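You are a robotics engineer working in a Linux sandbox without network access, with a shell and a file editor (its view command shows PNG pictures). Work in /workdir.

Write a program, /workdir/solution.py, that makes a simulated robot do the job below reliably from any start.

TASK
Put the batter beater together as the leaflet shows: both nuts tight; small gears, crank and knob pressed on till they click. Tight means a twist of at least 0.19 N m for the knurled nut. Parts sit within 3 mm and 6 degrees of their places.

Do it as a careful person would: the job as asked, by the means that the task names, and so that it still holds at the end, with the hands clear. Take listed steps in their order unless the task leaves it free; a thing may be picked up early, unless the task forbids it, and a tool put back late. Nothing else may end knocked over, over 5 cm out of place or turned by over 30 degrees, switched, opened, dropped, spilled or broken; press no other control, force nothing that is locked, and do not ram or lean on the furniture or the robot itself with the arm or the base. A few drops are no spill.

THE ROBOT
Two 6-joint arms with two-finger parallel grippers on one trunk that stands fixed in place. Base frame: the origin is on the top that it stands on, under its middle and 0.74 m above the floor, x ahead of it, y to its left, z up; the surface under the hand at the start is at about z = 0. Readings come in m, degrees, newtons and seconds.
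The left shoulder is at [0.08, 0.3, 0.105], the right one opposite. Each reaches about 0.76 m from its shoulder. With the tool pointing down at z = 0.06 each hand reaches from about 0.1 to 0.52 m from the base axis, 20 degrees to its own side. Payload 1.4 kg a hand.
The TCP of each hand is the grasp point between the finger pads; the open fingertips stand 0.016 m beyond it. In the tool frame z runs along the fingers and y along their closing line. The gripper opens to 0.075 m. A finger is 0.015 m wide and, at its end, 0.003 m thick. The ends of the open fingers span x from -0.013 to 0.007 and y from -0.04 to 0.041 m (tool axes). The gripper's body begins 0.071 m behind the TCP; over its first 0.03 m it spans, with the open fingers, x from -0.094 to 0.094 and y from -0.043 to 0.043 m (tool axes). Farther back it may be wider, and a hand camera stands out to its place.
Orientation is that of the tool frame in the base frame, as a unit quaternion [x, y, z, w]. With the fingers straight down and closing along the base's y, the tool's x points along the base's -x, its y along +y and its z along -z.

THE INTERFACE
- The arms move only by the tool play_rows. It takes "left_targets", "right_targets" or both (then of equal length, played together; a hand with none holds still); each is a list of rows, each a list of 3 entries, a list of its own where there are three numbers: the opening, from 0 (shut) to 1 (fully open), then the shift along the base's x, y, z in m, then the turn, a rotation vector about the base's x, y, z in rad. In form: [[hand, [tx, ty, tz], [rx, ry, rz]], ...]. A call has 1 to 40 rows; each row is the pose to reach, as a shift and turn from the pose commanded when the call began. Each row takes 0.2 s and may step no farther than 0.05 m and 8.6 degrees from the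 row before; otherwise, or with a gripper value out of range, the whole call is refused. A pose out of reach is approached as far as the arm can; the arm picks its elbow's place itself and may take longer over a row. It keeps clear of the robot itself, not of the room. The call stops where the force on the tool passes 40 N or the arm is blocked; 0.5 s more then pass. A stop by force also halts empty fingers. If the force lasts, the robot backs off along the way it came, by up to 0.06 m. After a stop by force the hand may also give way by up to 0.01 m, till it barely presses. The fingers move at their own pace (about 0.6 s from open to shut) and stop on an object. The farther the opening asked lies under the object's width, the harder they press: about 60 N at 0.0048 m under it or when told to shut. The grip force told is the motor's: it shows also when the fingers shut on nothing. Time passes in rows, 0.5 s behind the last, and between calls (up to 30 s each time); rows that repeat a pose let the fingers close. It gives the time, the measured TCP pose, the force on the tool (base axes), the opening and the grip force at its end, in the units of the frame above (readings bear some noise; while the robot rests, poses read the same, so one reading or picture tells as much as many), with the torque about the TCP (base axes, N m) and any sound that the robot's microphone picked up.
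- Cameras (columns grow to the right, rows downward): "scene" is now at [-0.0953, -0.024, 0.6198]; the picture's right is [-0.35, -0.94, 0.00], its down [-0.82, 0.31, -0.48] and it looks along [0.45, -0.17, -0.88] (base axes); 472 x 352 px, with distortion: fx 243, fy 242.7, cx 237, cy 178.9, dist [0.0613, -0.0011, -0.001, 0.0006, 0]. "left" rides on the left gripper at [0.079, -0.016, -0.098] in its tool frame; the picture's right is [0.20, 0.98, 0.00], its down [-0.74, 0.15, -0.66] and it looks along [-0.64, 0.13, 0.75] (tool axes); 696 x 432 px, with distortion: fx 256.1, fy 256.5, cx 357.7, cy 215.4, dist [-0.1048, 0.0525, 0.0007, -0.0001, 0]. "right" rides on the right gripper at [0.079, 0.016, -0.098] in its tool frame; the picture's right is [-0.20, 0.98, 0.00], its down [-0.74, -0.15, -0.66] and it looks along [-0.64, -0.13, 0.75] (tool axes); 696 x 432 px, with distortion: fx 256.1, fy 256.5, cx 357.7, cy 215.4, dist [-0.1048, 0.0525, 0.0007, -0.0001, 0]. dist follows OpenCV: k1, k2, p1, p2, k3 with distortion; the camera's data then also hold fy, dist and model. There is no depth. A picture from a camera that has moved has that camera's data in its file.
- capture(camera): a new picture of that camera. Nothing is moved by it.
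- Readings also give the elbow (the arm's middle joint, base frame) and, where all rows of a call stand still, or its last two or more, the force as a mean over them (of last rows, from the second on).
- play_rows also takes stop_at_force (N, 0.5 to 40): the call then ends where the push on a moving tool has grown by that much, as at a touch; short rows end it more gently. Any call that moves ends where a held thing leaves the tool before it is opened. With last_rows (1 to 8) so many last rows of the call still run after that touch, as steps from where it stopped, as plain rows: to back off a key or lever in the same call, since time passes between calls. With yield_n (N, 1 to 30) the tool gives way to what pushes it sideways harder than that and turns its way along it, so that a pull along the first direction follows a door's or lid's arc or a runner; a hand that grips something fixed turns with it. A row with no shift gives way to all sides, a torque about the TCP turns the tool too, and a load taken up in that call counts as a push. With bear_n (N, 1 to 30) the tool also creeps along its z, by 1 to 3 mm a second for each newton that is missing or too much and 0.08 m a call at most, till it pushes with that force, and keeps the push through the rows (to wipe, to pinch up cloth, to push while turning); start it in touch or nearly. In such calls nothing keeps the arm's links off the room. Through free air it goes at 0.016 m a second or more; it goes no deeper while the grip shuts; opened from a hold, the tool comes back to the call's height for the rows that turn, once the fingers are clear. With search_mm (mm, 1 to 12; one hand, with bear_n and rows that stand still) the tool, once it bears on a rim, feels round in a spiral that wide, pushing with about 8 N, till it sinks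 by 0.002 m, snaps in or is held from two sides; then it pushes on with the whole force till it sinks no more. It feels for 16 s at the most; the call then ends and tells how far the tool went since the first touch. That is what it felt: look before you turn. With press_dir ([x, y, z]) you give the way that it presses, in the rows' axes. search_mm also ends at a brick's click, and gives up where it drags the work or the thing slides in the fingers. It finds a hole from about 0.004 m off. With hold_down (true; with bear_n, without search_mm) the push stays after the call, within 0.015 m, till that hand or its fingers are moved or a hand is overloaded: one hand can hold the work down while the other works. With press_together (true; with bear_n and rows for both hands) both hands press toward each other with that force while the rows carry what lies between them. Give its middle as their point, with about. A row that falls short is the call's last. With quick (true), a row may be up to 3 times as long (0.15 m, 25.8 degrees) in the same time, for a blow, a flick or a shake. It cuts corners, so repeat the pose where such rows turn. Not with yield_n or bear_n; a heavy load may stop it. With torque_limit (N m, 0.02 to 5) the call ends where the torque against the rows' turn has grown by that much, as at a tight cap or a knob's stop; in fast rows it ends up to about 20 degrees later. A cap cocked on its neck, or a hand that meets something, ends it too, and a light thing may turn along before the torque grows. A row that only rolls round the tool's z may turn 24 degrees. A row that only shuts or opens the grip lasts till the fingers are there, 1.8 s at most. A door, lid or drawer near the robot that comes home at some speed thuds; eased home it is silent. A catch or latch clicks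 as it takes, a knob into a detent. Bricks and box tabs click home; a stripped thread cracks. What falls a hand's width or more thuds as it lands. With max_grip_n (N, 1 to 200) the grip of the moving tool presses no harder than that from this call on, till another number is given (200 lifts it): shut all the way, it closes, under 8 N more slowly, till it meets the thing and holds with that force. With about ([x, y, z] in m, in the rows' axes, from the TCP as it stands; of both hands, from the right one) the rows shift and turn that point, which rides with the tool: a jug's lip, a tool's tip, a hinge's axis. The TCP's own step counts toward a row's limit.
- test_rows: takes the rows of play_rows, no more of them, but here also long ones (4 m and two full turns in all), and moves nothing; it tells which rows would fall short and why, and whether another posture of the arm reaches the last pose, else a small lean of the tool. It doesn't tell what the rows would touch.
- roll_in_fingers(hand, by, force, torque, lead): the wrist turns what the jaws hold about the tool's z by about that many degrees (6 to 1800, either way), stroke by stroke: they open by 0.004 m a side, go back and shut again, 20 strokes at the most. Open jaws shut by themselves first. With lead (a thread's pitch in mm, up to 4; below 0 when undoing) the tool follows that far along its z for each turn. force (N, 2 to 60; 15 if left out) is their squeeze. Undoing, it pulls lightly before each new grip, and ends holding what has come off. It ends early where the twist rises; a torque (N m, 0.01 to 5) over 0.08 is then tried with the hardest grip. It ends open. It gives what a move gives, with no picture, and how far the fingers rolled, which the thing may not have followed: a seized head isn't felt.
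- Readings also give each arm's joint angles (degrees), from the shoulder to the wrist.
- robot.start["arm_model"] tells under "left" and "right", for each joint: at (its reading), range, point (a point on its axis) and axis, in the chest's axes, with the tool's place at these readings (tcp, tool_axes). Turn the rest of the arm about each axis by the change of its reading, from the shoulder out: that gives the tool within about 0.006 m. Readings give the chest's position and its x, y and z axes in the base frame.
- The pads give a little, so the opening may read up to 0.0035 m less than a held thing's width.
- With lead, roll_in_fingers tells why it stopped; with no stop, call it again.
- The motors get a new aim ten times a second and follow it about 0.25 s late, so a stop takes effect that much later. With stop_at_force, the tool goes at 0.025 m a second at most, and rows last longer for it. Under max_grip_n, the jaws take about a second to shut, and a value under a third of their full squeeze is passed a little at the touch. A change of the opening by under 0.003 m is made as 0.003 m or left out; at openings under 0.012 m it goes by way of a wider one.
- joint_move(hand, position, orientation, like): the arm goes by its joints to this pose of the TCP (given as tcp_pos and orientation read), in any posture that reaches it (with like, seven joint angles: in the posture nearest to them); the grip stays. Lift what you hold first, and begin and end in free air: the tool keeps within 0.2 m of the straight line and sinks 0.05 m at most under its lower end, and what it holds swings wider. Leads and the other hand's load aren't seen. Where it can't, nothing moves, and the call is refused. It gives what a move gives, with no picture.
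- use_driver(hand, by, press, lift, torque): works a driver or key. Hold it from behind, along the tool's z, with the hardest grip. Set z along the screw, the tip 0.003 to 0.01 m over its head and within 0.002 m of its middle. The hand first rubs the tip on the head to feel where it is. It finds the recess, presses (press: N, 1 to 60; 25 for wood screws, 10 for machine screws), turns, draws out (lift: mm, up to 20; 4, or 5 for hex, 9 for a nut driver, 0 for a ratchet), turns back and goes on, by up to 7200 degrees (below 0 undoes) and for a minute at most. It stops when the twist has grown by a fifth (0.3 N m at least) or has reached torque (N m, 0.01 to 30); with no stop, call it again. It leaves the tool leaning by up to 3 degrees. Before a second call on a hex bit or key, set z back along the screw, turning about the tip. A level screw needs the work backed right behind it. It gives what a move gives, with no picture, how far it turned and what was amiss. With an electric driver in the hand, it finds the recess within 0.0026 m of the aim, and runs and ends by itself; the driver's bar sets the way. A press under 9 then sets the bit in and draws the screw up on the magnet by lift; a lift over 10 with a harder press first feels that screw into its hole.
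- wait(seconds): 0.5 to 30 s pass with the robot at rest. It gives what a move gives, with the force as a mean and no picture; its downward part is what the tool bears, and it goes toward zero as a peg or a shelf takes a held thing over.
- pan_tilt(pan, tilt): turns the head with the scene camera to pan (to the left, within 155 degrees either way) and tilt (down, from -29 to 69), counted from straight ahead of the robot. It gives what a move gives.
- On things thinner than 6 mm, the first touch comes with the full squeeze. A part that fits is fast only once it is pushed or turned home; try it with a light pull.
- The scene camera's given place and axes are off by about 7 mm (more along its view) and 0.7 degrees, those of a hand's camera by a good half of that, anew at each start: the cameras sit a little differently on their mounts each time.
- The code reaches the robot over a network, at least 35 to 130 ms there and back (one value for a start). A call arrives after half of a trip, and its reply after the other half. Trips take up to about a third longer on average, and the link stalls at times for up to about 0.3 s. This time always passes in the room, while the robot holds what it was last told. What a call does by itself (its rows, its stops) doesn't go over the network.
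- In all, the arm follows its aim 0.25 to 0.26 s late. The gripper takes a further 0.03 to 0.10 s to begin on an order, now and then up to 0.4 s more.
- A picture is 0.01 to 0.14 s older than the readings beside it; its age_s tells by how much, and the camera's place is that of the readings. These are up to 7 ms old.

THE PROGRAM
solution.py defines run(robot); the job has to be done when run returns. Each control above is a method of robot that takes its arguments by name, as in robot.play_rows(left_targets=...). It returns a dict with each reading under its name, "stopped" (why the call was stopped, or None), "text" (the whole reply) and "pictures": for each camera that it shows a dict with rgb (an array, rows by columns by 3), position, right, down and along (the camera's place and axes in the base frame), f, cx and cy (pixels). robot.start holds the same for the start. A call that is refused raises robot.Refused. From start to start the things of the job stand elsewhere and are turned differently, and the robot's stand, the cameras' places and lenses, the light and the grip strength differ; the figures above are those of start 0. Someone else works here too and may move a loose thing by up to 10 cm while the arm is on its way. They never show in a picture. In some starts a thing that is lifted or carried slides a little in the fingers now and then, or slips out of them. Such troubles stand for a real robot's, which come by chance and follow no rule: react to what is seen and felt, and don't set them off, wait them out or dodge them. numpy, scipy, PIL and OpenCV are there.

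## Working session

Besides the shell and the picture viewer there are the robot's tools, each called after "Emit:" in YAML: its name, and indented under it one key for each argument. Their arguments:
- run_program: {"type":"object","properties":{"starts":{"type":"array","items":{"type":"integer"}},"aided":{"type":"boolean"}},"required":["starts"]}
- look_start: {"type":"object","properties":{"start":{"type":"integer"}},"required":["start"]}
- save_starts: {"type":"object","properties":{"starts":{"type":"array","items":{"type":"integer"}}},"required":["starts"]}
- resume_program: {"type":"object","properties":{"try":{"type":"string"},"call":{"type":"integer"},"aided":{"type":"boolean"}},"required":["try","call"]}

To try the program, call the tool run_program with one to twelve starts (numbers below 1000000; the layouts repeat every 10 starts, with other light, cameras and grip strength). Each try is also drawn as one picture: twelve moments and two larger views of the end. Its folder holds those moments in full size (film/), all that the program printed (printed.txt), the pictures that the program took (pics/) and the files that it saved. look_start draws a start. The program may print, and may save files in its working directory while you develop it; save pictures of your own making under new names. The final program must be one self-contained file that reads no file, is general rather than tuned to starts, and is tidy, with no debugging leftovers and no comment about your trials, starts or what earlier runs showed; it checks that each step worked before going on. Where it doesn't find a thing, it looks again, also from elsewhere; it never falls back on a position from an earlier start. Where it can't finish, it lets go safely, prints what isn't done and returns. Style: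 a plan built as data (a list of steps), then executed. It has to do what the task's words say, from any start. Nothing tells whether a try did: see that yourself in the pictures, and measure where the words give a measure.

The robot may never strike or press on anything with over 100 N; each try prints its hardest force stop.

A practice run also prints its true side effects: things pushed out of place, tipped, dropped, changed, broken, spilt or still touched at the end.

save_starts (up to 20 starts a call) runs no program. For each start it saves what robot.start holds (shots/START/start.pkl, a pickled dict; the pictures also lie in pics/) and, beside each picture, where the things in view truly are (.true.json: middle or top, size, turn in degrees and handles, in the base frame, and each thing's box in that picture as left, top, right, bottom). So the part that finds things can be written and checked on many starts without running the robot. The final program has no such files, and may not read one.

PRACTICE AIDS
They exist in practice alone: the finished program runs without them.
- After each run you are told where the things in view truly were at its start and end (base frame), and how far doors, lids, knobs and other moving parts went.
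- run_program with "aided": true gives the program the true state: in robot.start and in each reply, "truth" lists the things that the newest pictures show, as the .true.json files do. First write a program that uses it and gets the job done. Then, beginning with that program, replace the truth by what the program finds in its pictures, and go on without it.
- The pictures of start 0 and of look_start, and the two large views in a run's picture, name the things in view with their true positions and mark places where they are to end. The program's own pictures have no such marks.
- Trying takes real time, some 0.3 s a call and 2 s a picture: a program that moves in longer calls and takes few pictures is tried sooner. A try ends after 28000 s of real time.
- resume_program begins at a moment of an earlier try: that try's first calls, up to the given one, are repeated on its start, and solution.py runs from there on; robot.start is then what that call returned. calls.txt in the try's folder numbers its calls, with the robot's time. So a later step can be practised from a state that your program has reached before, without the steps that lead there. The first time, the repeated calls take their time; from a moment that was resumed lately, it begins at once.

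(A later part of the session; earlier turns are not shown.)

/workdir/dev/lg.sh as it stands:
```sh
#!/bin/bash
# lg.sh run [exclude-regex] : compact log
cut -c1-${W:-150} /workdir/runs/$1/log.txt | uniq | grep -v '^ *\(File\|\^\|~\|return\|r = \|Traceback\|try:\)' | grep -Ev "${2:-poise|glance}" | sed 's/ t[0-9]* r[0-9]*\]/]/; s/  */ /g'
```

```bash
cd /workdir; for s in 10 17 13; do echo == $s; W=210 dev/lg.sh 024_start$s 'LOOK' | awk '/first small gear|small gear|SAVED.*bridge|bridge/{f=1} f' | head -60; done
```

```text
== 10
[170] STEP bridge
[170] TAKE bridge left p40 w44.0 c1.0 at [425.5 103.3 28.3] up 1.00
[176] glance bridge 1.26 moved [-0.6 1.2 0.1] [-0. -0. -0.1] cams l[-0.3 -0.1 -0.9] | 
[179] poise 2x miss 3.8 -> 1.2 h [9.3] bias [-0.05 -0.03 -0.07 -0.1 -0.01 -0.12]
[180] dip 1x left -1.9 dq [-0.04 1.63 0.03 0. 0. -0. ]
[181] took gap 43.7 N 60.1 off [-1.3 -0. -1.3] [-0.1 -0. 0. ]
[183] glance bridge 1.03 moved [ 2.4 -0. 3.2] [0.3 0.1 0. ] cams l[0. 0. 0.] | 
[189] glance bridge 0.92 moved [0.2 0.1 0.2] [-0. 0.2 -0.1] cams l[-1.6 -2. -0.6] r[ 0. 0.9 -0.5] | sta0.86 pot1.38 bea0.73 bea0.65
[192] poise 3x miss 3.5 -> 1.1 h [7.8 6.4] bias [-0.09 -0.04 -0.15 -0.2 -0.18 -0.08]
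[194] glance bridge 0.95 moved [0.1 0. 0.1] [-0.1 -0. 0.1] cams l[-0.6 -0.7 -1.5] r[-0.1 0.6 -0.7] | sta0.90 pot1.28 bea0.63 bea0.63
[195] poise 1x miss 5.1 -> 0.3 h [9. 7.] bias [-0.09 -0.03 -0.29 -0.09 -0.16 -0.16]
[197] glance bridge 0.87 moved [-0.1 -0.1 -0.2] [ 0.2 -0.1 -0.1] cams l[-1.1 -0.8 -1.5] r[-0.2 0.5 -0.1] | sta0.92 pot1.28 bea0.85 bea0.72
[198] dip 1x left 1.7 dq [-0. 1.58 0.16 0.15 -0.09 0.12]
[198] height 46.8 of 52.6 [-0.6 0.5 46.3] [ 0.6 0.3 -0.2]
[199] height 23.4 of 52.6 [-0.1 0.8 22.6] [ 0.8 0.5 -0.1]
[200] height 0.4 of 52.6 [1.1 1.8 0.2] [0.6 0.1 0.1]
[201] push [-0. -0. -2.] () moved [-0.7 0. -0.9] F [-1.1, -1.5, -0.3] M [-0.01, -0.08, 0.04]
[205] glance bridge 1.13 moved [-0.1 -0.3 -0.3] [ 1. -0.1 -0.1] cams l[-1.4 -1.7 -0.9] r[-0.1 0.7 -0.8] | sta0.91 pot1.39 bea0.69 bea0.74
[205] CHECK bridge True [-0.1 -0.3 -0.3] [ 1. -0.1 -0.1] bridge[264, -140, 123]y-18.0t1
[205] SAVED bridge
[205] STEP first small gear
[205] TAKE small gear right p10 w14.8 c1.0 at [353.4 41.8 9. ] up 1.00
[211] glance small gear 1.19 moved [ 0.2 1. -0. ] [-0.1 0.3 0. ] cams r[ 0.1 -0.2 0.3] | 
[215] poise 3x miss 3.7 -> 0.8 h [12.2] bias [ 0.11 0.07 -0.51 0.17 0.04 0.09]
[216] dip 1x left 0.6 dq [-0.07 1.55 -0.02 0. -0.09 -0.12]
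[217] took gap 13.0 N 60.1 off [0.2 0. 0.7] [ 0. -0. 0.1]
[219] glance small gear 0.51 moved [3.4 0.2 2.4] [ 0.1 -2.5 -0. ] cams r[0. 0. 0.] | 
[219] glance small gear 0.58 moved [3.4 0.2 2.8] [ 1.2 -9. -0.1] cams r[0. 0. 0.] | 
[219] glance small gear 0.62 moved [2.7 0. 3.9] [ 3.3 -10.7 -0.1] cams r[0. 0. 0.] | 
[226] glance small gear 0.55 moved [ 1.2 -0. 1.6] [ 0.2 -0.6 -0. ] cams l[-0.4 -0.4 -1. ] r[-0.4 -0. -0.2] | sta0.91 pot1.23 bea1.03 bea0.65 bri1.03
[226] glance small gear 0.56 moved [ 1.2 -0.1 1.7] [ 1.9 -0.8 -0.5] cams l[-0.4 -0.4 -1. ] r[-0.4 -0. -0.2] | sta0.91 pot1.23 bea1.03 bea0.65 bri1.03
[226] glance small gear 0.50 moved [2.6 0.3 0.9] [-5. 4.4 6.8] cams l[-0.4 -0.4 -1. ] r[-0.4 -0. -0.2] | sta0.91 pot1.23 bea1.03 bea0.65 bri1.03
[228] poise 2x miss 4.8 -> 0.6 h [8.7] bias [ 0.22 -0.16 0.01 -0.01 0.14 0.08]
[230] glance small gear 0.56 moved [-0.3 -0.2 0.1] [ 0.4 -1.1 -0.1] cams l[-0.3 -0.2 -0.9] r[-0.4 -0. -0.2] | sta0.94 pot1.30 bea0.98 bea0.59 bri1.02
[230] glance small gear 0.79 moved [-3.1 0.2 -6.9] [-0.5 -6.2 1.2] cams l[-0.2 -0.2 -0.9] r[-0.6 -0.1 -0.1] | sta0.95 pot1.31 bea0.98 bea0.57 bri1.01
[230] glance small gear 0.61 moved [ 10.9 0. -16. ] [-8.7 1.5 3.2] cams l[-0.1 -0.2 -0.9] r[-0.5 -0.1 -0.2] | sta0.94 pot1.30 bea0.99 bea0.57 bri1.01
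[233] poise 3x miss 5.2 -> 1.4 h [9.1] bias [ 0.22 -0.02 -0.16 0.01 0.08 0.08]
[235] glance small gear 0.70 moved [ 0.2 0. -0.5] [ 0. -0.5 0. ] cams l[-0.3 0.1 -0.8] r[-0.2 -0.6 0.3] | sta0.87 pot1.20 bea0.92 bea0.70 bri1.08
[235] glance small gear 0.52 moved [ 3.8 -0.3 7.4] [-0.6 6.5 -0.6] cams l[-0.5 -0. -0.8] r[-0.1 -0.6 0.3] | sta0.86 pot1.21 bea0.98 bea0.71 bri1.06
[235] glance small gear 0.45 moved [-3.7 -0.2 15.2] [-1.5 -4.8 -1.9] cams l[-0.4 0. -0.8] r[-0.1 -0.6 0.2] | sta0.86 pot1.20 bea1.14 bea0.73 bri1.05
[236] poise 1x miss 2.2 -> 0.3 h [8.6] bias [ 0.21 -0.03 -0.2 0.03 0.06 -0.09]
[237] dip 1x left 2.4 dq [-0.06 2.9 0.1 -0.07 -0.04 0.01]
[237] height 7.6 of 13.2 [0.1 0.1 7.6] [-0.7 0.6 -0.3]
[238] push [-0. -0. -6.] () moved [ 0.6 0.7 -0.1] F [0.1, -0.2, 3.4] M [-0.09, 0.02, -0.02]
[239] push [ -0. -0. -11.] () moved [-0.1 1.2 -0.1] F [-1.8, -1.1, 6.5] M [-0.02, -0.02, 0.01]
[240] push [ -0. -0. -16.] () moved [ 0.6 0.1 -0.1] F [-0.1, 0.5, 13.0] M [-0.07, 0.01, 0.02]
[241] push [ -0. -0. -21.] () moved [ 0.3 0.5 -0.1] F [-1.4, -0.9, 15.8] M [-0.04, -0.04, 0.02]
[242] push [ -0. -0. -26.] () moved [ 0.1 0.2 -0.1] F [0.2, -0.3, 21.2] M [-0.04, -0.01, 0.01]
[243] push [ -0. -0. -30.] () moved [-0. -0. -0.8] F [-0.2, -0.3, 24.7] M [-0.06, -0.05, -0.01]
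[244] push [ -0. -0. -33.] () moved [ 0.4 0.4 -2.3] F [-1.4, 0.2, 24.6] M [0.0, -0.09, -0.04]
[245] push [ -0. -0. -36.] () moved [-1.1 -0.3 -1.6] F [-0.7, -0.2, 31.1] M [-0.05, -0.09, 0.0]
[246] push [ -0. -0. -39.] () moved [ 0.5 -0. -0.3] F [-1.3, 0.3, 32.2] M [-0.01, -0.08, 0.02]
[247] push [ -0. -0. -39.] () moved [-0.1 0.1 -0.4] F [-0.9, -0.6, 32.0] M [-0.05, -0.1, -0.03]
[248] push [ -0. -0. -39.] () moved [-0.2 -0.2 -0.4] F [-1.9, -1.7, 31.8] M [-0.06, -0.09, -0.04]
[248] PRINT first small gear: the first small gear does not click <fasten>press
[249] push [-0. -0. -2.] () moved [-0.7 -0.5 3.9] F [1.6, 0.0, 4.9] M [0.13, -0.11, 0.01]
[251] STEP first small gear
[253] glance small gear 1.07 moved [0.3 0.4 1.4] [ 0.2 -0.2 -0. ] cams l[-0.2 -0.1 -0.1] r[-0.4 -0.2 0.4] | sta0.81 pot1.37 bea0.71 bea0.74 bri0.93
[253] glance small gear 1.08 moved [ 0.3 0.4 -5.5] [ 0.2 -0.2 -0. ] cams l[-0.2 -0.1 -0.1] r[-0.4 -0.2 0.4] | sta0.81 pot1.38 bea0.71 bea0.74 bri0.93
[253] CHECK first small gear True [0.3 0.4 1.5] [ 0.2 -0.2 -0. ] bridge[264, -139, 123]y-18.0t3 gear[294, -150, 131]y155.0t0
== 17
[158] STEP bridge
[158] TAKE bridge left p30 w44.0 c1.4 at [451.1 337.6 28.2] up 1.00
[164] glance bridge 0.91 moved [-0.3 -0.4 0.2] [-0.1 0. -0.3] cams l[ 0. 0.2 -1.6] | 
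[167] poise 2x miss 1.8 -> 0.6 h [10.2] bias [-0.05 -0.12 -0.12 0.04 -0. -0.04]
[169] dip 2x left -1.0 dq [ 0.01 1.78 -0.07 0.14 0. 0.01]
[170] took gap 43.9 N 56.0 off [-0.6 0. -1. ] [ 0.1 -0.2 -0.3]
[172] glance bridge 1.03 moved [-0.5 0. 0.6] [ 0.5 -0.1 -0.4] cams l[0. 0. 0.] | 
[179] glance bridge 0.99 moved [ 1.7 -0. 2.5] [-0.4 0.3 0.6] cams l[ 0.4 -0.4 -0.3] r[-0.6 0.5 -0.5] | sta0.94 pot1.22 bea0.73 bea0.68
[182] poise 3x miss 1.7 -> 0.8 h [7.9 9.1] bias [-0.05 -0.04 -0.26 -0.08 0.18 -0.11]
[184] glance bridge 0.97 moved [-0. -0. -0.1] [-0. -0.1 0.1] cams l[ 0.3 -0.8 0.3] r[-0.9 0.4 0. ] | sta0.97 pot1.24 bea0.70 bea0.69
[185] dip 1x left -0.8 dq [-0.25 3.21 -0.1 0.27 -0.11 -0.03]
[185] height 45.4 of 52.6 [ 0.2 0. 43.8] [ 1.5 -1. -0.4]
[186] height 25.3 of 52.6 [-0.3 0.1 25. ] [-0.1 0.2 -0.1]
[187] height 5.1 of 52.6 [ 0.1 -0.7 4.8] [-0.1 0.1 -0.1]
[188] height 1.9 of 52.6 [-1. -0.6 1.3] [-0.7 0.4 -0.2]
[189] push [-0. -0. -2.] () moved [-0.3 -0.2 -0.3] F [-0.8, 0.1, -1.9] M [0.0, -0.02, -0.01]
[193] glance bridge 1.19 moved [ 0.4 -0.3 -0.4] [ 0.2 0. -0.1] cams l[ 0.4 -0.7 0.1] r[-0.5 0.3 -0.4] | sta0.98 pot1.19 bea0.99 bea0.90
[193] CHECK bridge True [ 0.4 -0.3 -0.4] [ 0.2 0. -0.1] bridge[324, 128, 123]y92.0t1
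[193] SAVED bridge
[193] STEP first small gear
[193] TAKE small gear left p10 w14.8 c1.3 at [223.2 15.6 9. ] up 1.00
[199] glance small gear 1.05 moved [ 1.2 -0.1 -0.1] [-0.1 0.7 0. ] cams l[-0.2 -0.1 0.6] | 
[201] poise 1x miss 5.0 -> 1.1 h [7.8] bias [-0.05 0. -0.17 0.07 -0.01 -0.15]
[202] dip 1x left 1.1 dq [-0.05 1.32 -0.1 0.15 0.02 -0.12]
[203] took gap 13.0 N 56.5 off [-1.1 0. -0. ] [ 0. -0.1 -0. ]
[205] glance small gear 0.37 moved [-0.6 0.1 -0.7] [-0.5 0.8 0. ] cams l[0. 0. 0.] | 
[205] glance small gear 0.37 moved [-1.5 0. -0.3] [-2.8 8.9 0.8] cams l[0. 0. 0.] | 
[205] glance small gear 0.47 moved [-4.5 -0.1 17.2] [-6.5 1.8 2.6] cams l[0. 0. 0.] | 
[212] glance small gear 0.80 moved [-0.4 -0.4 0.5] [-0.2 0.1 0.1] cams l[-0.3 -1.5 0.1] r[ 0.9 0.4 -0.3] | sta0.70 pot1.40 bea0.57 bea0.69 bri1.02
[214] poise 2x miss 4.1 -> 0.8 h [8.4] bias [-0.1 -0.07 -0.08 0.07 0.05 -0.19]
[216] glance small gear 0.75 moved [-0.1 -0.2 -0.3] [-0.3 1.5 0.1] cams l[-0.5 -1.5 0.4] r[ 0.6 0.4 -0.1] | sta0.70 pot1.35 bea0.70 bea0.73 bri1.03
[218] poise 2x miss 1.6 -> 0.3 h [8.2] bias [-0.1 -0.05 -0.15 0.02 -0.03 -0.21]
[220] glance small gear 0.75 moved [ 0.1 0.1 -0.2] [-0.2 1.6 0. ] cams l[-0.3 -1.5 0.5] r[0.2 0.7 0.1] | sta0.77 pot1.39 bea0.81 bea0.69 bri1.05
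[220] glance small gear 0.80 moved [ 0. 0.1 -0.3] [-0.9 4.1 0. ] cams l[-0.3 -1.5 0.5] r[0.2 0.7 0.1] | sta0.77 pot1.39 bea0.82 bea0.69 bri1.05
[220] glance small gear 0.80 moved [-0. 0. -0.3] [-1.3 5.1 -0.3] cams l[-0.3 -1.5 0.5] r[0.2 0.7 0. ] | sta0.77 pot1.39 bea0.82 bea0.69 bri1.05
[221] dip 1x left 2.6 dq [-0.09 2.78 -0.31 0.21 -0.11 -0. ]
[221] height 7.8 of 13.2 [-0.1 -0.3 7.8] [ 2.2 -1.7 0.2]
[222] push [-0. -0. -6.] () moved [-0.2 0.9 -5.5] F [0.4, -1.0, 1.5] M [0.05, -0.04, -0.01]
[223] push [ -0. -0. -11.] () moved [ 0.3 -0.7 0.6] F [0.8, -1.6, 9.1] M [-0.05, -0.07, -0.01]
[224] push [ -0. -0. -16.] () moved [-0.2 -0.8 0.2] F [0.1, -1.0, 13.3] M [-0.01, -0.12, 0.0]
[225] TEXT play_rows heard: snap
[225] push [ -0. -0. -21.] () moved [-0.3 -0.2 -0.4] F [-0.6, 0.4, 18.8] M [-0.06, -0.21, -0.01]
[225] height 2.7 of 13.2 [-1. 0.1 2.7] [ 3.1 -2.1 0.1]
[226] TEXT play_rows 
[226] push [-0. -0. -2.] () moved [-0.9 0.7 -1.9] F [2.7, -0.8, 1.3] M [0.04, 0.0, 0.02]
[230] glance small gear 1.16 moved [ 0.1 -0.5 0. ] [ 0.2 -0.6 -0. ] cams l[-0.3 -1.3 0.7] r[ 0.2 0.6 -0.5] | sta0.88 pot1.52 bea0.67 bea0.58 bri1.03
[230] CHECK first small gear True [ 0.1 -0.5 0. ] [ 0.2 -0.6 -0. ] bridge[323, 128, 123]y92.0t0 gear[322, 160, 130]y-37.0t0
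[230] SAVED first small gear
[230] STEP second small gear
[230] TAKE small gear right p30 w14.8 c1.7 at [ 404.8 -290.9 9.1] up 1.00
[236] glance small gear 0.97 moved [ 1.8 0.9 -0.1] [-0.4 -0.3 0. ] cams r[-0.1 -0.2 0.3] | 
[238] poise 1x miss 3.4 -> 0.9 h [7.4] bias [ 0.05 -0.09 -0.06 -0.04 0.03 0.15]
[239] dip 1x left -0.6 dq [ 0.22 1.41 0.04 -0.09 0.1 0.11]
[240] took gap 13.0 N 55.4 off [-1. 0. -0.2] [ 0.1 -0.1 0.2]
[242] glance small gear 0.71 moved [-0.5 -0. -0.4] [ 0. -0.2 -0. ] cams r[0. 0. 0.] | 
[242] glance small gear 0.25 moved [-4.2 0. -3. ] [-0.1 1.5 0. ] cams r[0. 0. 0.] | 
[242] glance small gear 0.84 moved [-3.6 0. 1.1] [-1.4 28.4 1.7] cams r[0. 0. 0.] | 
[249] glance small gear 0.60 moved [ 0.5 0. -0.9] [-0. 0.9 0. ] cams l[-0.3 1.1 -0.3] r[ 0.5 -0.6 -0.6] | sta0.95 pot1.18 bea0.42 bea0.66 bri1.05 sma0.58
[249] glance small gear 0.62 moved [-5. 0. 2.4] [-2. 19.2 1.7] cams l[-0.3 1.1 -0.2] r[ 0.6 -0.6 -0.7] | sta0.95 pot1.18 bea0.42 bea0.66 bri1.05 sma0.58
[249] glance small gear 0.49 moved [-11.1 0. 8.5] [-9.6 18.6 7.6] cams l[-0.2 1. -0.5] r[ 0.3 -0.5 -0.5] | sta0.93 pot1.17 bea0.41 bea0.67 bri1.05 sma0.58
== 13
[198] STEP bridge
[198] TAKE bridge right p50 w44.0 c1.8 at [429.9 194.7 28.1] up 1.00
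[204] glance bridge 0.86 moved [-0.8 -0. 0.1] [-0.1 0.1 -0.1] cams r[ 0.6 -0. -0.1] | 
[206] poise 1x miss 2.0 -> 0.3 h [6.5] bias [-0.02 -0.14 0.04 -0.1 -0.06 -0.01]
[209] dip 3x left -3.1 dq [0.01 0.74 0.27 0.05 0.01 0.11]
[210] took gap 43.7 N 58.1 off [-2.8 0. -1.1] [ 0.1 -0.5 -0.4]
[212] glance bridge 0.91 moved [-0.6 -0.1 -0.1] [ 0.2 -0.1 0.1] cams r[0. 0. 0.] | 
[218] glance bridge 1.02 moved [0.1 0.1 0.1] [ 0.1 0.1 -0.1] cams l[ 0.2 0.4 -0.2] r[ 0.4 -0.5 -1.3] | sta0.86 pot1.31 bea0.80 bea0.61
[221] poise 3x miss 1.2 -> 1.2 h [7.7 9.5] bias [ 0.07 -0.16 -0.02 -0.31 0.21 -0.15]
[223] glance bridge 0.99 moved [-0.1 -0. -0.1] [-0. -0.1 0. ] cams l[-0.1 0.2 0.1] r[ 0.1 -0.6 -0.3] | sta0.78 pot1.31 bea0.85 bea0.71
[225] poise 2x miss 1.5 -> 0.8 h [ 8.3 10.6] bias [ 0.01 -0.06 -0.23 -0.25 0.06 -0.16]
[227] glance bridge 0.99 moved [-0. 0. 0.] [ 0. -0. -0.] cams l[-0.3 0.2 0.4] r[ 0. -0.6 0.3] | sta0.77 pot1.35 bea0.87 bea0.61
[228] dip 1x left 1.4 dq [-0.03 2.77 -0.16 0.29 -0.15 0.05]
[228] height 46.9 of 52.6 [-0.5 -0.8 45.9] [ 1. -0.6 -0.2]
[229] height 35.1 of 52.6 [-0.3 -1.1 33.5] [-0.7 1. 0. ]
[230] rub (-0.0,) off [ 0.2 -0.8 0.5]
[230] height 30.2 of 52.6 [-0.1 0.6 30.1] [-0.1 -0.1 -0.3]
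[231] height 9.5 of 52.6 [ 0. -0.7 9.4] [ 0.1 -0.1 -0. ]
[232] height 1.6 of 52.6 [ 0. -0.6 1.5] [0.1 0. 0. ]
[233] push [-0. -0. -2.] () moved [-0.3 -0. -0.8] F [0.7, -3.2, -2.6] M [0.06, 0.0, -0.06]
[237] glance bridge 1.28 moved [ 0.1 0.2 -0.2] [1.3 0. 0.1] cams l[-0.2 0.3 -0.3] r[ 0.5 -0.8 -0.3] | sta0.95 pot1.29 bea0.75 bea0.75
[237] CHECK bridge True [ 0.1 0.2 -0.2] [1.3 0. 0.1] bridge[214, 25, 123]y-166.0t0
[237] SAVED bridge
[237] STEP first small gear
[237] TAKE small gear right p10 w14.8 c1.1 at [ 409.5 -383.5 17. ] up 1.00
[243] glance small gear 1.15 moved [-0.7 0.6 0. ] [-0.8 0.4 0. ] cams r[ 0.1 -0.1 -0. ] | 
[245] poise 1x miss 3.1 -> 0.9 h [7.5] bias [-0.05 -0.16 0.01 -0.06 0.05 -0.01]
[246] dip 1x left 0.6 dq [ 0. 1.06 0.15 -0.07 -0. 0.12]
[247] took gap 12.9 N 58.1 off [-0.5 0. 0.8] [ 0.1 0. -0. ]
[249] glance small gear 0.59 moved [-0.6 0. -0.1] [-0.1 0.7 0. ] cams r[0. 0. 0.] | 
[249] glance small gear 0.56 moved [-1. -0. -0.1] [-0.8 5.7 0.2] cams r[0. 0. 0.] | 
[249] glance small gear 0.44 moved [ 4.5 -0. 5.9] [-1.1 11.2 0.5] cams r[0. 0. 0.] | 
[255] glance small gear 0.65 moved [-0. -0.1 -0.1] [0. 1.3 0. ] cams l[-0.5 -0.4 0.7] r[ 0.2 -0.1 -0.3] | sta1.06 pot1.30 bea0.83 bea0.68 bri1.04
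[255] glance small gear 0.52 moved [ 3.8 -0.9 9.3] [3.8 9.3 0.8] cams l[-0.6 -0.4 0.7] r[ 0.2 -0. -0.2] | sta1.05 pot1.30 bea0.67 bea0.69 bri1.05
[255] glance small gear 0.65 moved [-0.3 -0.1 -0.3] [0.3 6.1 0.8] cams l[-0.5 -0.4 0.7] r[ 0.2 -0.1 -0.3] | sta1.06 pot1.30 bea0.83 bea0.68 bri1.04
[258] poise 3x miss 1.2 -> 1.2 h [9.4] bias [ 0.02 -0.03 -0.1 -0.1 -0.02 -0.08]
[260] glance small gear 0.45 moved [-0.3 -0. -0.1] [-0.1 2.1 0. ] cams l[-0.5 -0.4 0.8] r[ 0.6 -0. -0.2] | sta1.02 pot1.29 bea0.86 bea0.80 bri1.08
[260] glance small gear 0.45 moved [ 6.1 -0.1 5.1] [ 3.5 7. -1. ] cams l[-0.5 -0.3 0.9] r[ 0.6 0. -0.4] | sta1.02 pot1.25 bea0.82 bea0.81 bri1.08
[260] glance small gear 0.48 moved [ 3.8 -0.2 9.1] [10.9 5.2 -1.8] cams l[-0.5 -0.3 0.9] r[ 0.6 0. -0.3] | sta1.02 pot1.26 bea0.78 bea0.81 bri1.08
[261] dip 1x left -0.1 dq [-0.25 2.96 0.04 0.5 -0.07 -0.03]
[261] height 5.1 of 13.2 [-0.9 1.7 5.1] [ 3.1 -2.4 0. ]
[262] push [-0. -0. -6.] () moved [-1.7 0.2 -3.3] F [0.3, 0.7, 2.7] M [0.0, -0.02, 0.03]
[263] push [ -0. -0. -11.] () moved [-0. 0.4 0. ] F [-0.4, -1.3, 7.4] M [-0.02, 0.01, 0.0]
[264] push [ -0. -0. -16.] () moved [ 0.2 0.3 -0.2] F [0.7, 0.0, 13.9] M [-0.03, 0.0, -0.01]
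[265] TEXT play_rows heard: snap
[265] push [ -0. -0. -21.] () moved [-0.4 0.6 -0.7] F [-0.1, -1.3, 18.7] M [0.03, -0.01, 0.0]
[265] height 1.0 of 13.2 [ 0.7 -0.3 1. ] [ 3.4 -2.9 0.4]
[266] TEXT play_rows 
[266] push [-0. -0. -2.] () moved [ 0.2 -0.9 -0.4] F [0.5, 1.2, 2.9] M [0.02, 0.0, -0.02]
[270] glance small gear 1.12 moved [ 1.2 0.6 -0.1] [-0. 0.5 0. ] cams l[-0.3 -0.8 1. ] r[0.2 0.2 0.2] | sta1.03 pot1.34 bea0.45 bea0.57 bri0.99
[270] CHECK first small gear True [ 1.2 0.6 -0.1] [-0. 0.5 0. ] bridge[214, 26, 123]y-166.0t2 gear[183, 18, 130]y110.0t0
[270] SAVED first small gear
[270] STEP second small gear
[270] TAKE small gear right p10 w14.8 c1.3 at [ 347.7 -369.7 17. ] up 1.00
[276] glance small gear 1.16 moved [ 0.5 0.9 -0. ] [-0.1 -0.3 0. ] cams r[-0.1 -0.2 -0. ] | 
[278] poise 1x miss 3.1 -> 1.0 h [8.3] bias [ 0.01 0.02 -0.11 -0.01 0.02 -0.04]
[279] dip 1x left -0.4 dq [-0.24 1.71 0.1 -0.07 -0.03 0.01]
[280] took gap 12.9 N 58.0 off [-1.3 0. -0. ] [ 0. -0. -0.2]
[282] glance small gear 0.39 moved [4.6 0.3 4.8] [-0.4 1.2 -0.1] cams r[0. 0. 0.] | 
[282] glance small gear 0.37 moved [3.6 0.1 6.4] [-0.9 1.7 -0.1] cams r[0. 0. 0.] | 
```

```bash
cd /workdir; cat > dev/gm.py <<'EOF'
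# gm.py out cols height files... : montage of glance overlays
import sys,cv2,numpy as np,glob
out,W,h=sys.argv[1],int(sys.argv[2]),int(sys.argv[3]); ims=[]
for p in sys.argv[4:]:
    for f in sorted(glob.glob('/workdir/runs/'+p+'.jpg')):
        i=cv2.imread(f); ims.append(cv2.resize(i,(i.shape[1]*h//i.shape[0],h),interpolation=cv2.INTER_AREA))
rows=[[]]
for i in ims:
    if sum(j.shape[1] for j in rows[-1])+i.shape[1]>W*h: rows.append([])
    rows[-1].append(i)
cv2.imwrite('/workdir/v/'+out+'.jpg',np.vstack([np.hstack(r+[np.zeros((h,W*h-sum(j.shape[1] for j in r),3),np.uint8)]) for r in rows]))
EOF
python3 dev/gm.py a 4 400 024_start10/g0211_smallgear 024_start10/g0219_smallgear 024_start10/g0226_smallgear 024_start10/g0230_smallgear_ 024_start10/g0235_smallgear 024_start13/g0282_smallgear 024_start13/g0249_smallgear 024_start13/g0260_smallgear
```

```text
(no output)
```

View /workdir/v/a.jpg

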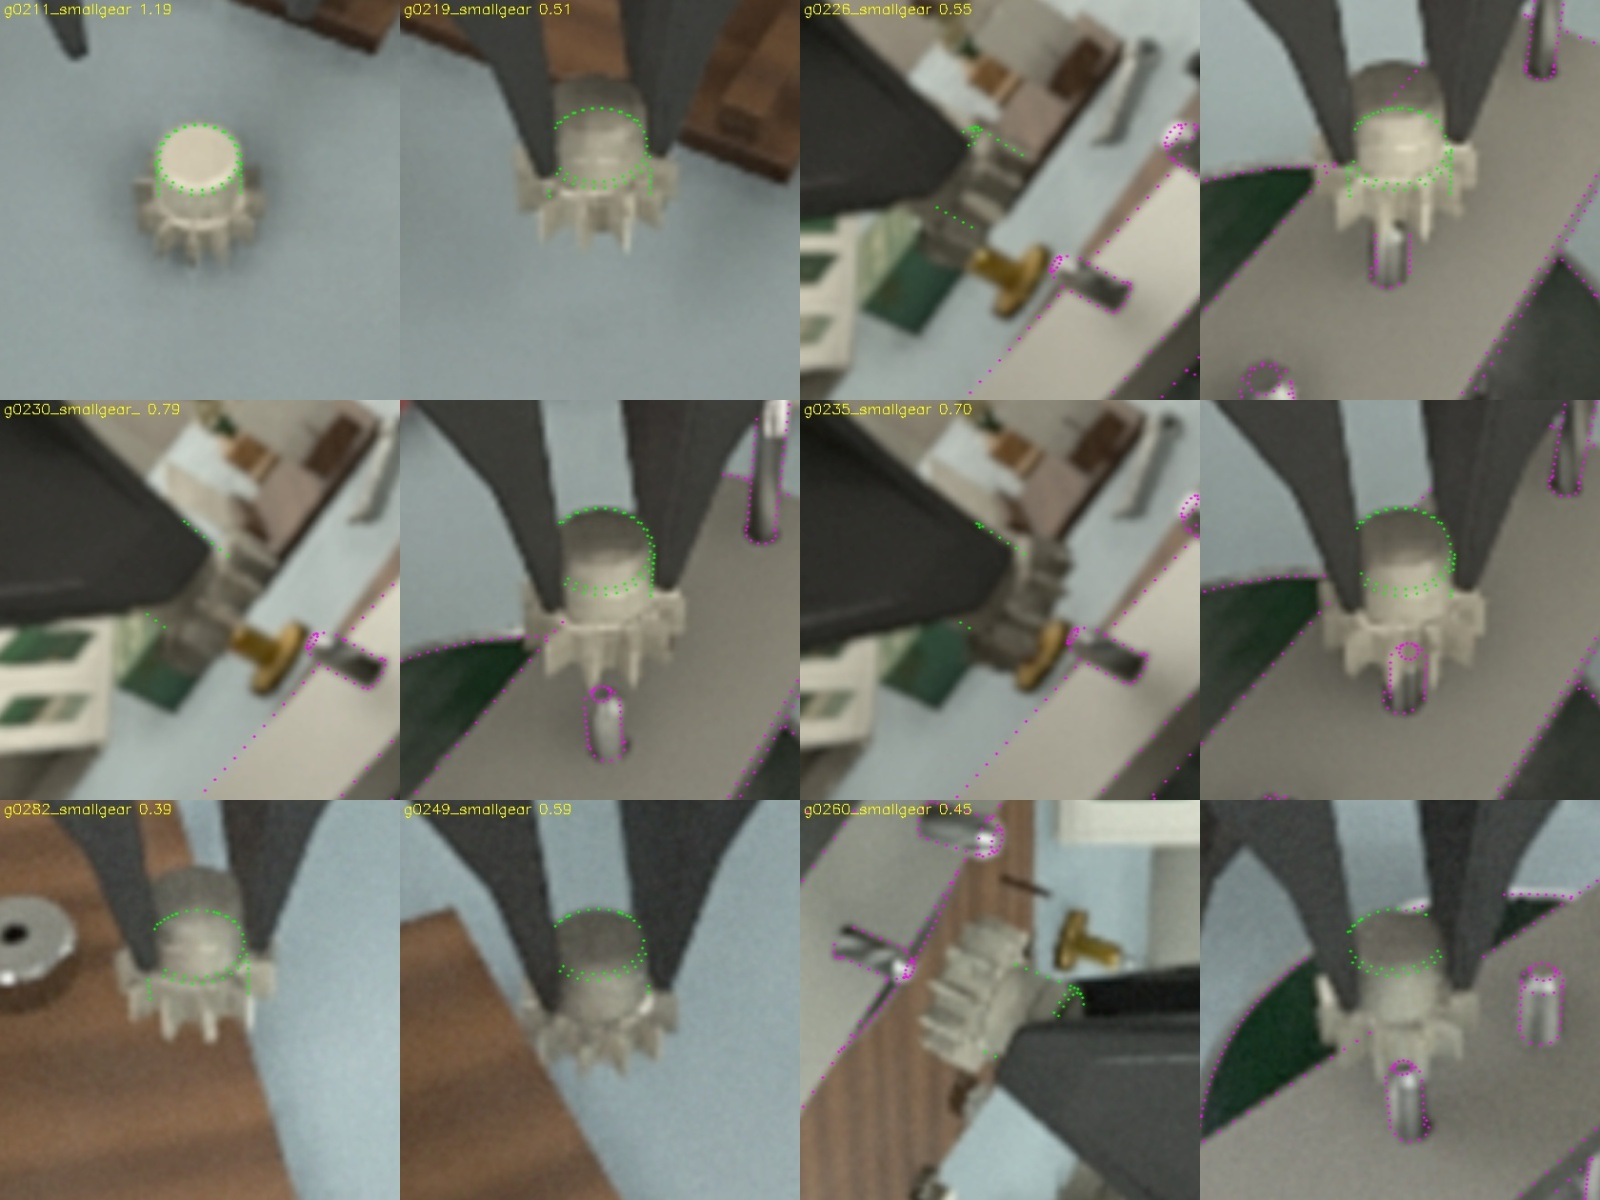

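```bash
cd /workdir; cat src/d_vision.py; sed -n 1,175p src/b1_solids.py
```

```text
# ---------------------------------------------------------------- pictures and fitting

class Picture:
    """One camera's picture with its lens, and what the arms did when it was taken."""

    def __init__(self, camera, data):
        self.camera, self.joints, self.gaps = camera, {}, {}
        self.rgb = np.asarray(data["rgb"], np.uint8)
        self.size = np.array(self.rgb.shape[1::-1])
        self.focal = np.array([data["f"], data.get("fy", data["f"])])
        self.centre = np.array([data["cx"], data["cy"]])
        self.lens = np.array(data.get("dist", np.zeros(5)), float)
        self.pose = shift(data["position"])
        self.pose[:3, :3] = Rotation.from_matrix(np.c_[data["right"], data["down"], data["along"]]).as_matrix()
        self.slopes = self.features = None
        self.blockers = np.zeros((0, FACES, 4))

    def pixels(self, local):
        """Pixels of points given in the camera's frame; points out of its sight land outside."""
        flat = local[..., :2] / np.maximum(local[..., 2:], 1e-3)
        flat = flat / np.maximum(1, np.linalg.norm(flat, axis=-1, keepdims=True) / 2)
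        a, b = flat[..., 0], flat[..., 1]
        k1, k2, p1, p2, k3 = self.lens
        square = a * a + b * b
        scale = 1 + square * (k1 + square * (k2 + square * k3))
        bent = [a * scale + 2 * p1 * a * b + p2 * (square + 2 * a * a),
                b * scale + p1 * (square + 2 * b * b) + 2 * p2 * a * b]
        return np.where(local[..., 2:] > 0.01, np.stack(bent, axis=-1) * self.focal + self.centre, -1e3)

    def project(self, points):
        return self.pixels(carry(inv(self.pose), points))

    def rays(self, pixels):
        """Directions in the camera's frame, with a depth of one."""
        matrix = np.array([[self.focal[0], 0, self.centre[0]], [0, self.focal[1], self.centre[1]], [0, 0, 1]])
        flat = cv2.undistortPointsIter(np.array(pixels, float).reshape(-1, 1, 2), matrix, self.lens, None, None,
                                       (cv2.TERM_CRITERIA_COUNT, 15, 0))[:, 0]
        return np.c_[flat, np.ones(len(flat))]

    def shows(self, pixels, margin=4):
        return ((pixels > margin) & (pixels < self.size - 1 - margin)).all(axis=-1)

    def covered(self, solids, margin):
        """Which pixels show one of the solids, or lie within a margin of those."""
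        grid = np.mgrid[2:self.size[1]:4, 2:self.size[0]:4][::-1].transpose(1, 2, 0)
        mask = [hidden(self.pose[:3, 3], carry(self.pose, self.rays(row)), solids) for row in grid]
        mask = cv2.resize(np.uint8(mask), tuple(self.size), interpolation=cv2.INTER_NEAREST)
        return cv2.dilate(mask, cv2.getStructuringElement(cv2.MORPH_ELLIPSE, (2 * margin + 1,) * 2)) > 0

    def prepare(self):
        """Colour gradients, and a map of edge directions that is alike for faint and strong edges."""
        if self.slopes is None:
            image = cv2.GaussianBlur(self.rgb.astype(np.float32), (0, 0), 0.6)
            image *= 130 / max(np.percentile(image, 70), 1)
            across, down = (cv2.Scharr(image, cv2.CV_32F, dx, 1 - dx) / 32 for dx in (1, 0))
            xx, yy, xy = (cv2.GaussianBlur((a * b).sum(axis=2), (0, 0), 0.6)
                          for a, b in ((across, across), (down, down), (across, down)))
            scale = 0.5 * (xx + yy) + 0.5 * cv2.dilate(xx + yy, np.ones((3, 3), np.uint8)) + 25
            self.slopes, self.grain = [packed(across), packed(down)], packed(np.dstack([(xx - yy) / scale, 2 * xy / scale]))

    def agreement(self, pixels, normals):
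        """From -1 to 1: how well the picture has an edge with that normal at those pixels."""
        self.prepare()
        grain = sample(self.grain, pixels)
        return grain[..., 0] * (normals[:, 0] ** 2 - normals[:, 1] ** 2) + 2 * grain[..., 1] * normals.prod(axis=1)

    def crossings(self, pixels, normals, reach):
        """Offsets in pixels and strengths of the clearest edges along each normal."""
        self.prepare()
        offsets = np.arange(-reach - 0.5, reach + 0.6, 0.5)
        line = pixels[:, None] + offsets[:, None] * normals[:, None]
        tangents = (normals @ [[0, 1], [-1, 0]])[:, None]
        across, down = (sum(sample(slope, line + k * tangents) for k in (-1, 0, 1)) / 3 for slope in self.slopes)
        nx, ny = normals.T[:, :, None, None]
        strength = np.linalg.norm(across * nx + down * ny, axis=2)
        skew = np.linalg.norm(across * ny - down * nx, axis=2)[:, 1:-1]
        before, here, after = strength[:, :-2], strength[:, 1:-1], strength[:, 2:]
        place = offsets[1:-1] + 0.25 * (before - after) / np.minimum(before - 2 * here + after, -1e-6)
        clear = np.maximum(here ** 2 - 2 * skew ** 2 - 2, 0) / (here ** 2 + 30) * ((here > before) & (here >= after))
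        best = np.argsort(-clear * np.exp(-0.5 * (offsets[1:-1] / reach) ** 2), axis=1)[:, :4]
        return np.take_along_axis(place.clip(-99, 99), best, 1), np.take_along_axis(clear, best, 1)


def packed(image):
    """An image in sixty-fourths, which takes half the memory."""
    return np.int16(np.clip(64 * image, -32000, 32000).round())


def sample(image, pixels):
    """Bilinear values of a plain or packed image at an array of pixels."""
    flat = pixels.reshape(-1, 2).astype(np.float32)
    grid = np.vstack([flat, np.zeros((-len(flat) % 1024, 2), np.float32)]).reshape(-1, 1024, 2)
    values = cv2.remap(image, grid, None, cv2.INTER_LINEAR) if len(flat) else image[:0]
    values = np.float32(values) / 64 if image.dtype == np.int16 else values
    return values.reshape((-1,) + image.shape[2:])[:len(flat)].reshape(pixels.shape[:-1] + image.shape[2:])


class Fit:
    """Finds the poses of cameras and things that best explain the edges in some pictures.

    A frame is a list of factors: fixed poses, and small motions that are linear in the unknowns.
    The unknowns are scaled so that each is expected within about one of zero.
    """

    SPACING = 0.01

    def __init__(self):
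        self.x = np.zeros(0)
        self.views, self.things = [], []
        self.information = None

    def loose(self, spread, joint=None):
        """A factor that moves by the six spreads (or the columns of a matrix) given, or about a joint's axis."""
        basis = np.asarray(spread, float)
        if joint is not None:
            basis = np.eye(6)[:, [3 + JOINT_AXES[joint]]] * basis
        elif basis.ndim == 1:
            basis = np.diag(basis)[:, basis > 0]
        index = len(self.x) + np.arange(basis.shape[1])
        self.x = np.r_[self.x, np.zeros(len(index))]
        return basis, index

    def motion(self, factor):
        basis, index = factor
        return basis @ self.x[index]

    def evaluate(self, frame):
        """A frame's pose, and its twist in the base frame for each unknown."""
        pose, twists = np.eye(4), np.zeros((6, len(self.x)))
        for factor in frame:
            if isinstance(factor, tuple):
                motion = self.motion(factor)
                pose = pose @ shift(motion[:3])
                twists[:, factor[1]] += adjoint(pose) @ factor[0]
                pose = pose @ turn(motion[3:])
            else:
                pose = pose @ factor
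        return pose, twists

    def pose(self, frame):
        return self.evaluate(frame)[0]

    def view(self, picture, frame):
        """Adds a picture with its camera's frame."""
        self.views.append((picture, frame))

    def thing(self, shape, frame, trust=1.0, only=None):
        """Adds a thing, seen by all pictures or only by some, and returns its number."""
        self.things.append((shape, frame, trust, only))
        return len(self.things) - 1

    def attention(self, points):
        """How much edges at these points of the room count."""
        return 1.0

    def trace(self, wanted):
        """For each picture and wanted thing: the visible edge points and how the unknowns move them."""
        placed = [self.evaluate(frame) for _, frame, _, _ in self.things]
        for picture, frame in self.views:
            camera, camera_twists = self.evaluate(frame)
            picture.pose, eye, back = camera, camera[:3, 3], inv(camera)
            present = [k for k, thing in enumerate(self.things) if thing[3] is None or picture in thing[3]]
            bulky = [k for k in present if isinstance(self.things[k][0], Shape)]
            sight = {k: carry(placed[k][0], self.things[k][0].middle) - eye for k in bulky}
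            width = {k: np.arcsin(min(1, self.things[k][0].radius / np.linalg.norm(sight[k]))) for k in bulky}
            for number in (k for k in wanted if k in present):
                (shape, _, trust, _), (pose, twists) = self.things[number], placed[number]
                if number in bulky and angle_between(sight[number], camera[:3, 2]) > 65 * DEG + width[number]:
                    continue
                rows = shape.edges(carry(inv(pose), eye), self.SPACING)
                points = carry(pose, rows[:, :3])
                keep = picture.shows(picture.pixels(carry(back, points)))
                if number in bulky:
                    solids = [moved_solids(self.things[k][0].solids, placed[k][0]) for k in bulky
                              if angle_between(sight[k], sight[number]) < width[k] + width[number]]
                    keep[keep] = ~hidden(eye, points[keep], np.concatenate([picture.blockers] + solids))
                if keep.sum() < 3:
                    continue
                rows, points = rows[keep], points[keep]
                pixels = picture.pixels(carry(back, points))
                lens = (picture.pixels(carry(back, points + 1e-5 * np.eye(3)[:, None])) - pixels).transpose(1, 2, 0) / 1e-5
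                along = np.einsum("nij,nj->ni", lens, rows[:, 3:6] @ pose[:3, :3].T)
                density = np.linalg.norm(along, axis=1) / np.linalg.norm(lens[:, 0], axis=1)
                yield dict(picture=picture, thing=number, pixels=pixels, rows=rows,
                           normals=unit(along) @ [[0, 1], [-1, 0]],
                           weights=trust * rows[:, 6] * np.minimum(density, 1) * self.attention(points),
                           lens=np.concatenate([lens, np.cross(points[:, None], lens)], axis=2),
                           twists=twists - camera_twists)

    def seek(self, numbers, index, rng, tries=1500, width=1.3):
        """Moves some unknowns to where these things' outlines agree best with the pictures; tells how well."""
        traces = list(self.trace(numbers))
        total = sum(len(trace["pixels"]) for trace in traces)
        parts = []
        for trace in traces:
            some = slice(None, None, 1 + total // 500)
            parts.append((trace, some, trace["lens"][some] @ trace["twists"][:, index]))
        if not parts:
            return 0.0
        mass = sum(trace["weights"][some].sum() for trace, some, _ in parts)
        guesses = np.vstack([np.zeros(len(index)), width * rng.standard_normal((tries, len(index))) - self.x[index]])
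        for scatter in (0.3, 0.15, 0.07, 0.03, 0):
            score = -0.004 * np.sum((guesses + self.x[index]) ** 2, axis=1)
            for trace, some, moves in parts:
                pixels = trace["pixels"][some] + np.tensordot(guesses, moves, (1, 2))
                score += trace["picture"].agreement(pixels, trace["normals"][some]) @ trace["weights"][some] / mass
            best = guesses[np.argsort(-score)[:tries // 75]]
            guesses = np.vstack([best, best.repeat(14, axis=0) + scatter * rng.standard_normal((14 * len(best), len(index)))])
        self.x[index] += best[0]
        return score.max()

    def refine(self, numbers=None, reaches=(3, 1.5), extra=None):
        """Draws the outlines onto the nearest edges; extra gives further information and its pull."""
        numbers = range(len(self.things)) if numbers is None else numbers
        for reach in reaches:
            prior, pull = np.eye(len(self.x)), -self.x
            if extra:
                more = extra(self)
                prior, pull = prior + more[0], pull + more[1]
            groups = []
            for trace in self.trace(numbers):
                used = np.flatnonzero(np.abs(trace["twists"]).sum(axis=0) > 1e-12)
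                moves = np.einsum("ni,nij->nj", trace["normals"], trace["lens"])
                groups.append((used, trace["twists"][:, used], moves, trace["weights"],
                               *trace["picture"].crossings(trace["pixels"], trace["normals"], reach + 1)))
            step = np.zeros(len(self.x))
            for blur in np.geomspace(0.7 * reach, max(0.55, 0.3 * reach), 5):
                information, gradient = prior.copy(), pull.copy()
                for used, twists, moves, weights, places, strengths in groups:
                    likely = strengths * np.exp(-0.5 * ((places - (moves @ (twists @ step[used]))[:, None]) / blur) ** 2)
                    likely *= (weights / (likely.sum(axis=1) + 0.15) / (blur ** 2 + 0.5))[:, None]
                    information[np.ix_(used, used)] += twists.T @ (moves.T * likely.sum(axis=1)) @ moves @ twists
                    gradient[used] += twists.T @ (moves.T @ (likely * places).sum(axis=1))
                step = np.linalg.solve(information, gradient)
            self.x += step
            self.information = information

    def support(self, number):
        """How well a thing's outline is borne out (0 to 1), and how much of it is in sight."""
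        total = mass = 0.0
        for trace in self.trace([number]):
            places, strengths = trace["picture"].crossings(trace["pixels"], trace["normals"], 1.5)
            total += (strengths * np.exp(-0.5 * (places / 0.9) ** 2)).max(axis=1) @ trace["weights"]
            mass += trace["weights"].sum()
        return total / max(mass, 1e-9), mass

    def doubt(self, frame, other, point):
        """Covariance of where a point of one frame lies against another frame."""
        (pose, twists), (_, others) = self.evaluate(frame), self.evaluate(other)
        twists = twists - others
        moves = twists[:3] + np.cross(twists[3:].T, carry(pose, point)).T
        return moves @ np.linalg.solve(self.information, moves.T)


# ---------------------------------------------------------------- solid models

FACES = 20


def hull(points):
    """A convex solid as a fixed number of bounding planes."""
    planes = np.unique(ConvexHull(points).equations.round(7), axis=0)
    return planes[np.arange(FACES) % len(planes)]


def hidden(eye, points, solids):
    """Which points lie behind one of the convex solids."""
    if not len(solids) or not len(points):
        return np.zeros(len(points), bool)
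    planes = solids.reshape(-1, 4).astype(np.float32)
    rays = points - eye
    rays = (rays - 0.4 * MM * unit(rays)).astype(np.float32)
    slope = planes[:, :3] @ rays.T + np.float32(1e-12)
    reach = (-(planes[:, :3] @ eye + planes[:, 3]).astype(np.float32)[:, None] / slope).reshape(len(solids), FACES, -1)
    slope = slope.reshape(reach.shape)
    enter = np.where(slope < 0, reach, 0).max(axis=1)
    leave = np.where(slope > 0, reach, 1).min(axis=1)
    return (np.maximum(enter, 0) < np.minimum(leave, 1)).any(axis=0)


def moved_solids(solids, pose):
    return solids @ inv(pose)


def box_corners(low, high):
    return np.array(list(itertools.product(*zip(low, high))), float)


def thinned(points, cell):
    """One of the points for each cell of a grid."""
    return points[np.unique((points / cell).round(), axis=0, return_index=True)[1]]


def fill(low, high):
    """Spheres, as rows of middle and radius, that about fill a box."""
    low, high = np.array(low), np.array(high)
    radius = (high - low).min() / 2
    counts = 1 + np.ceil((high - low - 2 * radius) / (1.4 * radius) - 0.01).astype(int)
    grid = [np.linspace(a + radius, b - radius, count) for a, b, count in zip(low, high, counts)]
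    return np.array([(*middle, 1.15 * radius) for middle in itertools.product(*grid)])


class Round:
    """An upright piece, given in mm: a profile of (radius, height) swept round a point or a rectangle.

    The kind "hole" only has rims, "wall" is a thin shell, and "room" takes up space without an outline.
    Corners of the profile that are named in unseen make no edge in a picture.
    """

    def __init__(self, profile, at=(0, 0), half=(0, 0), kind="solid", unseen=()):
        self.profile, self.unseen = np.array(profile, float) * MM, unseen
        self.at, self.half, self.kind = np.array(at) * MM, np.array(half) * MM, kind
        ends = self.profile[[0, -1]] * [0, 1]
        self.sides = unit(np.diff(np.vstack([ends[0], self.profile, ends[1]]), axis=0))

    def outline(self, radius, step):
        """Points of the core, outward directions, for the cross-section of this radius."""
        count = max(3, int(radius * np.pi / 2 / step))
        cores, outs = [], []
        for quarter, corner in enumerate(([1, 1], [-1, 1], [-1, -1], [1, -1])):
            angles = (quarter + (np.arange(count) + 0.5) / count) * np.pi / 2
            cores.append(np.tile(self.half * corner, (count, 1)))
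            outs.append(np.c_[np.cos(angles), np.sin(angles)])
            out = np.round([np.cos((quarter + 1) * np.pi / 2), np.sin((quarter + 1) * np.pi / 2)])
            run = np.abs(out[::-1]) * self.half
            along = np.linspace(-1, 1, int(1.2 * run.sum() / step))
            cores.append(out * self.half + along[:, None] * run)
            outs.append(np.tile(out, (len(along), 1)))
        return np.vstack(cores) + self.at, np.vstack(outs)

    def edges(self, eye, step):
        """Rows of point, direction, weight and place in the profile for what may show as an edge."""
        rows = [np.zeros((0, 8))]
        if self.kind == "room":
            return rows[0]
        for index, (radius, height) in enumerate(self.profile):
            if index in self.unseen:
                continue
            core, out = self.outline(radius, step)
            flat = core + radius * out
            away, above = np.sum((eye[:2] - flat) * out, axis=1), eye[2] - height
            below_side, above_side = self.sides[index:index + 2]
            first, second = (side[1] * away - side[0] * above > 0 for side in (below_side, above_side))
            bend = below_side[0] * above_side[1] - below_side[1] * above_side[0]
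            if self.kind == "hole":
                weight = np.full(len(flat), float((above > 0) == (index > 0)))
            else:
                weight = (first != second) * (bend > 0) + (first & second) * (abs(bend) > 0.5) * 0.4
            rows.append(np.c_[flat, np.full(len(flat), height), -out[:, 1], out[:, 0], 0 * weight, weight,
                              np.full(len(flat), index)][weight > 0])
        if self.kind != "hole":
            rows += self.flanks(eye, step)
        return np.vstack(rows)

    def flanks(self, eye, step):
        rows = []
        corners = np.unique(box_corners(-self.half, self.half), axis=0)
        for index, (low, high) in enumerate(zip(self.profile, self.profile[1:])):
            rise = high - low
            count = int(round(np.linalg.norm(rise) / step))
            if rise[1] < 0.5 * MM or not count or {index, index + 1} <= set(self.unseen):
                continue
            share = (np.arange(count) + 0.5) / count
            section = low + share[:, None] * rise
            for corner in corners:
                toward = eye[:2] - self.at - corner
                cosine = (low[0] + rise[0] / rise[1] * (eye[2] - low[1])) / np.linalg.norm(toward)
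                if abs(cosine) >= 1:
                    continue
                for angle in heading(toward) + np.arccos(cosine) * np.array([1, -1]):
                    out = np.array([np.cos(angle), np.sin(angle)])
                    if (out * corner >= 0).all():
                        rest = np.tile([*unit(np.r_[rise[0] * out, rise[1]]), 1], (count, 1))
                        rows.append(np.c_[self.at + corner + section[:, :1] * out, section[:, 1], rest, index + share])
        return rows

    def solids(self):
        """Convex solids just inside the piece, for what it hides."""
        if self.kind in ("hole", "room"):
            return []
        angles = (np.arange(16) + 0.5) * np.pi / 8
        out = np.c_[np.cos(angles), np.sin(angles)]
        core = self.at + np.sign(out) * self.half
        solids = []
        for low, high in zip(self.profile, self.profile[1:]):
            if high[1] - low[1] < 1.1 * MM:
                continue
            ends = [(low[0] - 0.2 * MM, low[1] + 0.1 * MM), (high[0] - 0.2 * MM, high[1] - 0.1 * MM)]
            rings = np.array([np.c_[core + (r - cut) * out, np.full(16, z)] for r, z in ends for cut in (0, 0.5 * MM)])
            if self.kind == "wall":
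                solids += [hull(rings[:, [k - 1, k]].reshape(-1, 3)) for k in range(16)]
            else:
                solids.append(hull(rings[::2].reshape(-1, 3)))
        return solids

    def surface(self):
        """Points on the skin, for keeping clear of it."""
        if self.kind == "hole":
            return np.zeros((0, 3))
        step = np.clip(0.08 * (self.half.max() + self.profile[:, 0].max()), 2.5 * MM, 5 * MM)
        path = self.profile if self.kind == "wall" else np.vstack([self.profile[0] * [0, 1], self.profile,
                                                                   self.profile[-1] * [0, 1]])
        points = []
        for low, high in zip(path, path[1:]):
            for radius, height in np.linspace(low, high, 2 + int(np.linalg.norm(high - low) / step)):
                core, out = self.outline(radius, step)
                points.append(np.c_[core + radius * out, np.full(len(out), height)])
        if self.half.all():
            grid = [np.linspace(a - h, a + h, 2 + int(2 * h / step)) for a, h in zip(self.at, self.half)]
            points.append(np.array(list(itertools.product(*grid, self.profile[[0, -1], 1]))))
        return thinned(np.vstack(points), 0.7 * step)


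class Shape:
    """A rigid thing made of upright pieces."""

    def __init__(self, *pieces):
        self.pieces = pieces
        self.solids = np.array([solid for piece in pieces for solid in piece.solids()])
        self.cloud = np.vstack([piece.surface() for piece in pieces])
        self.middle = (self.cloud.min(axis=0) + self.cloud.max(axis=0)) / 2
        self.radius = np.linalg.norm(self.cloud - self.middle, axis=1).max()
        self.sparse = thinned(self.cloud, np.clip(0.1 * self.radius, 3 * MM, 12 * MM))
        self.height = self.cloud[:, 2].max()
        self.is_round = not any(piece.at.any() or piece.half.any() for piece in pieces)

    def edges(self, eye, spacing):
```

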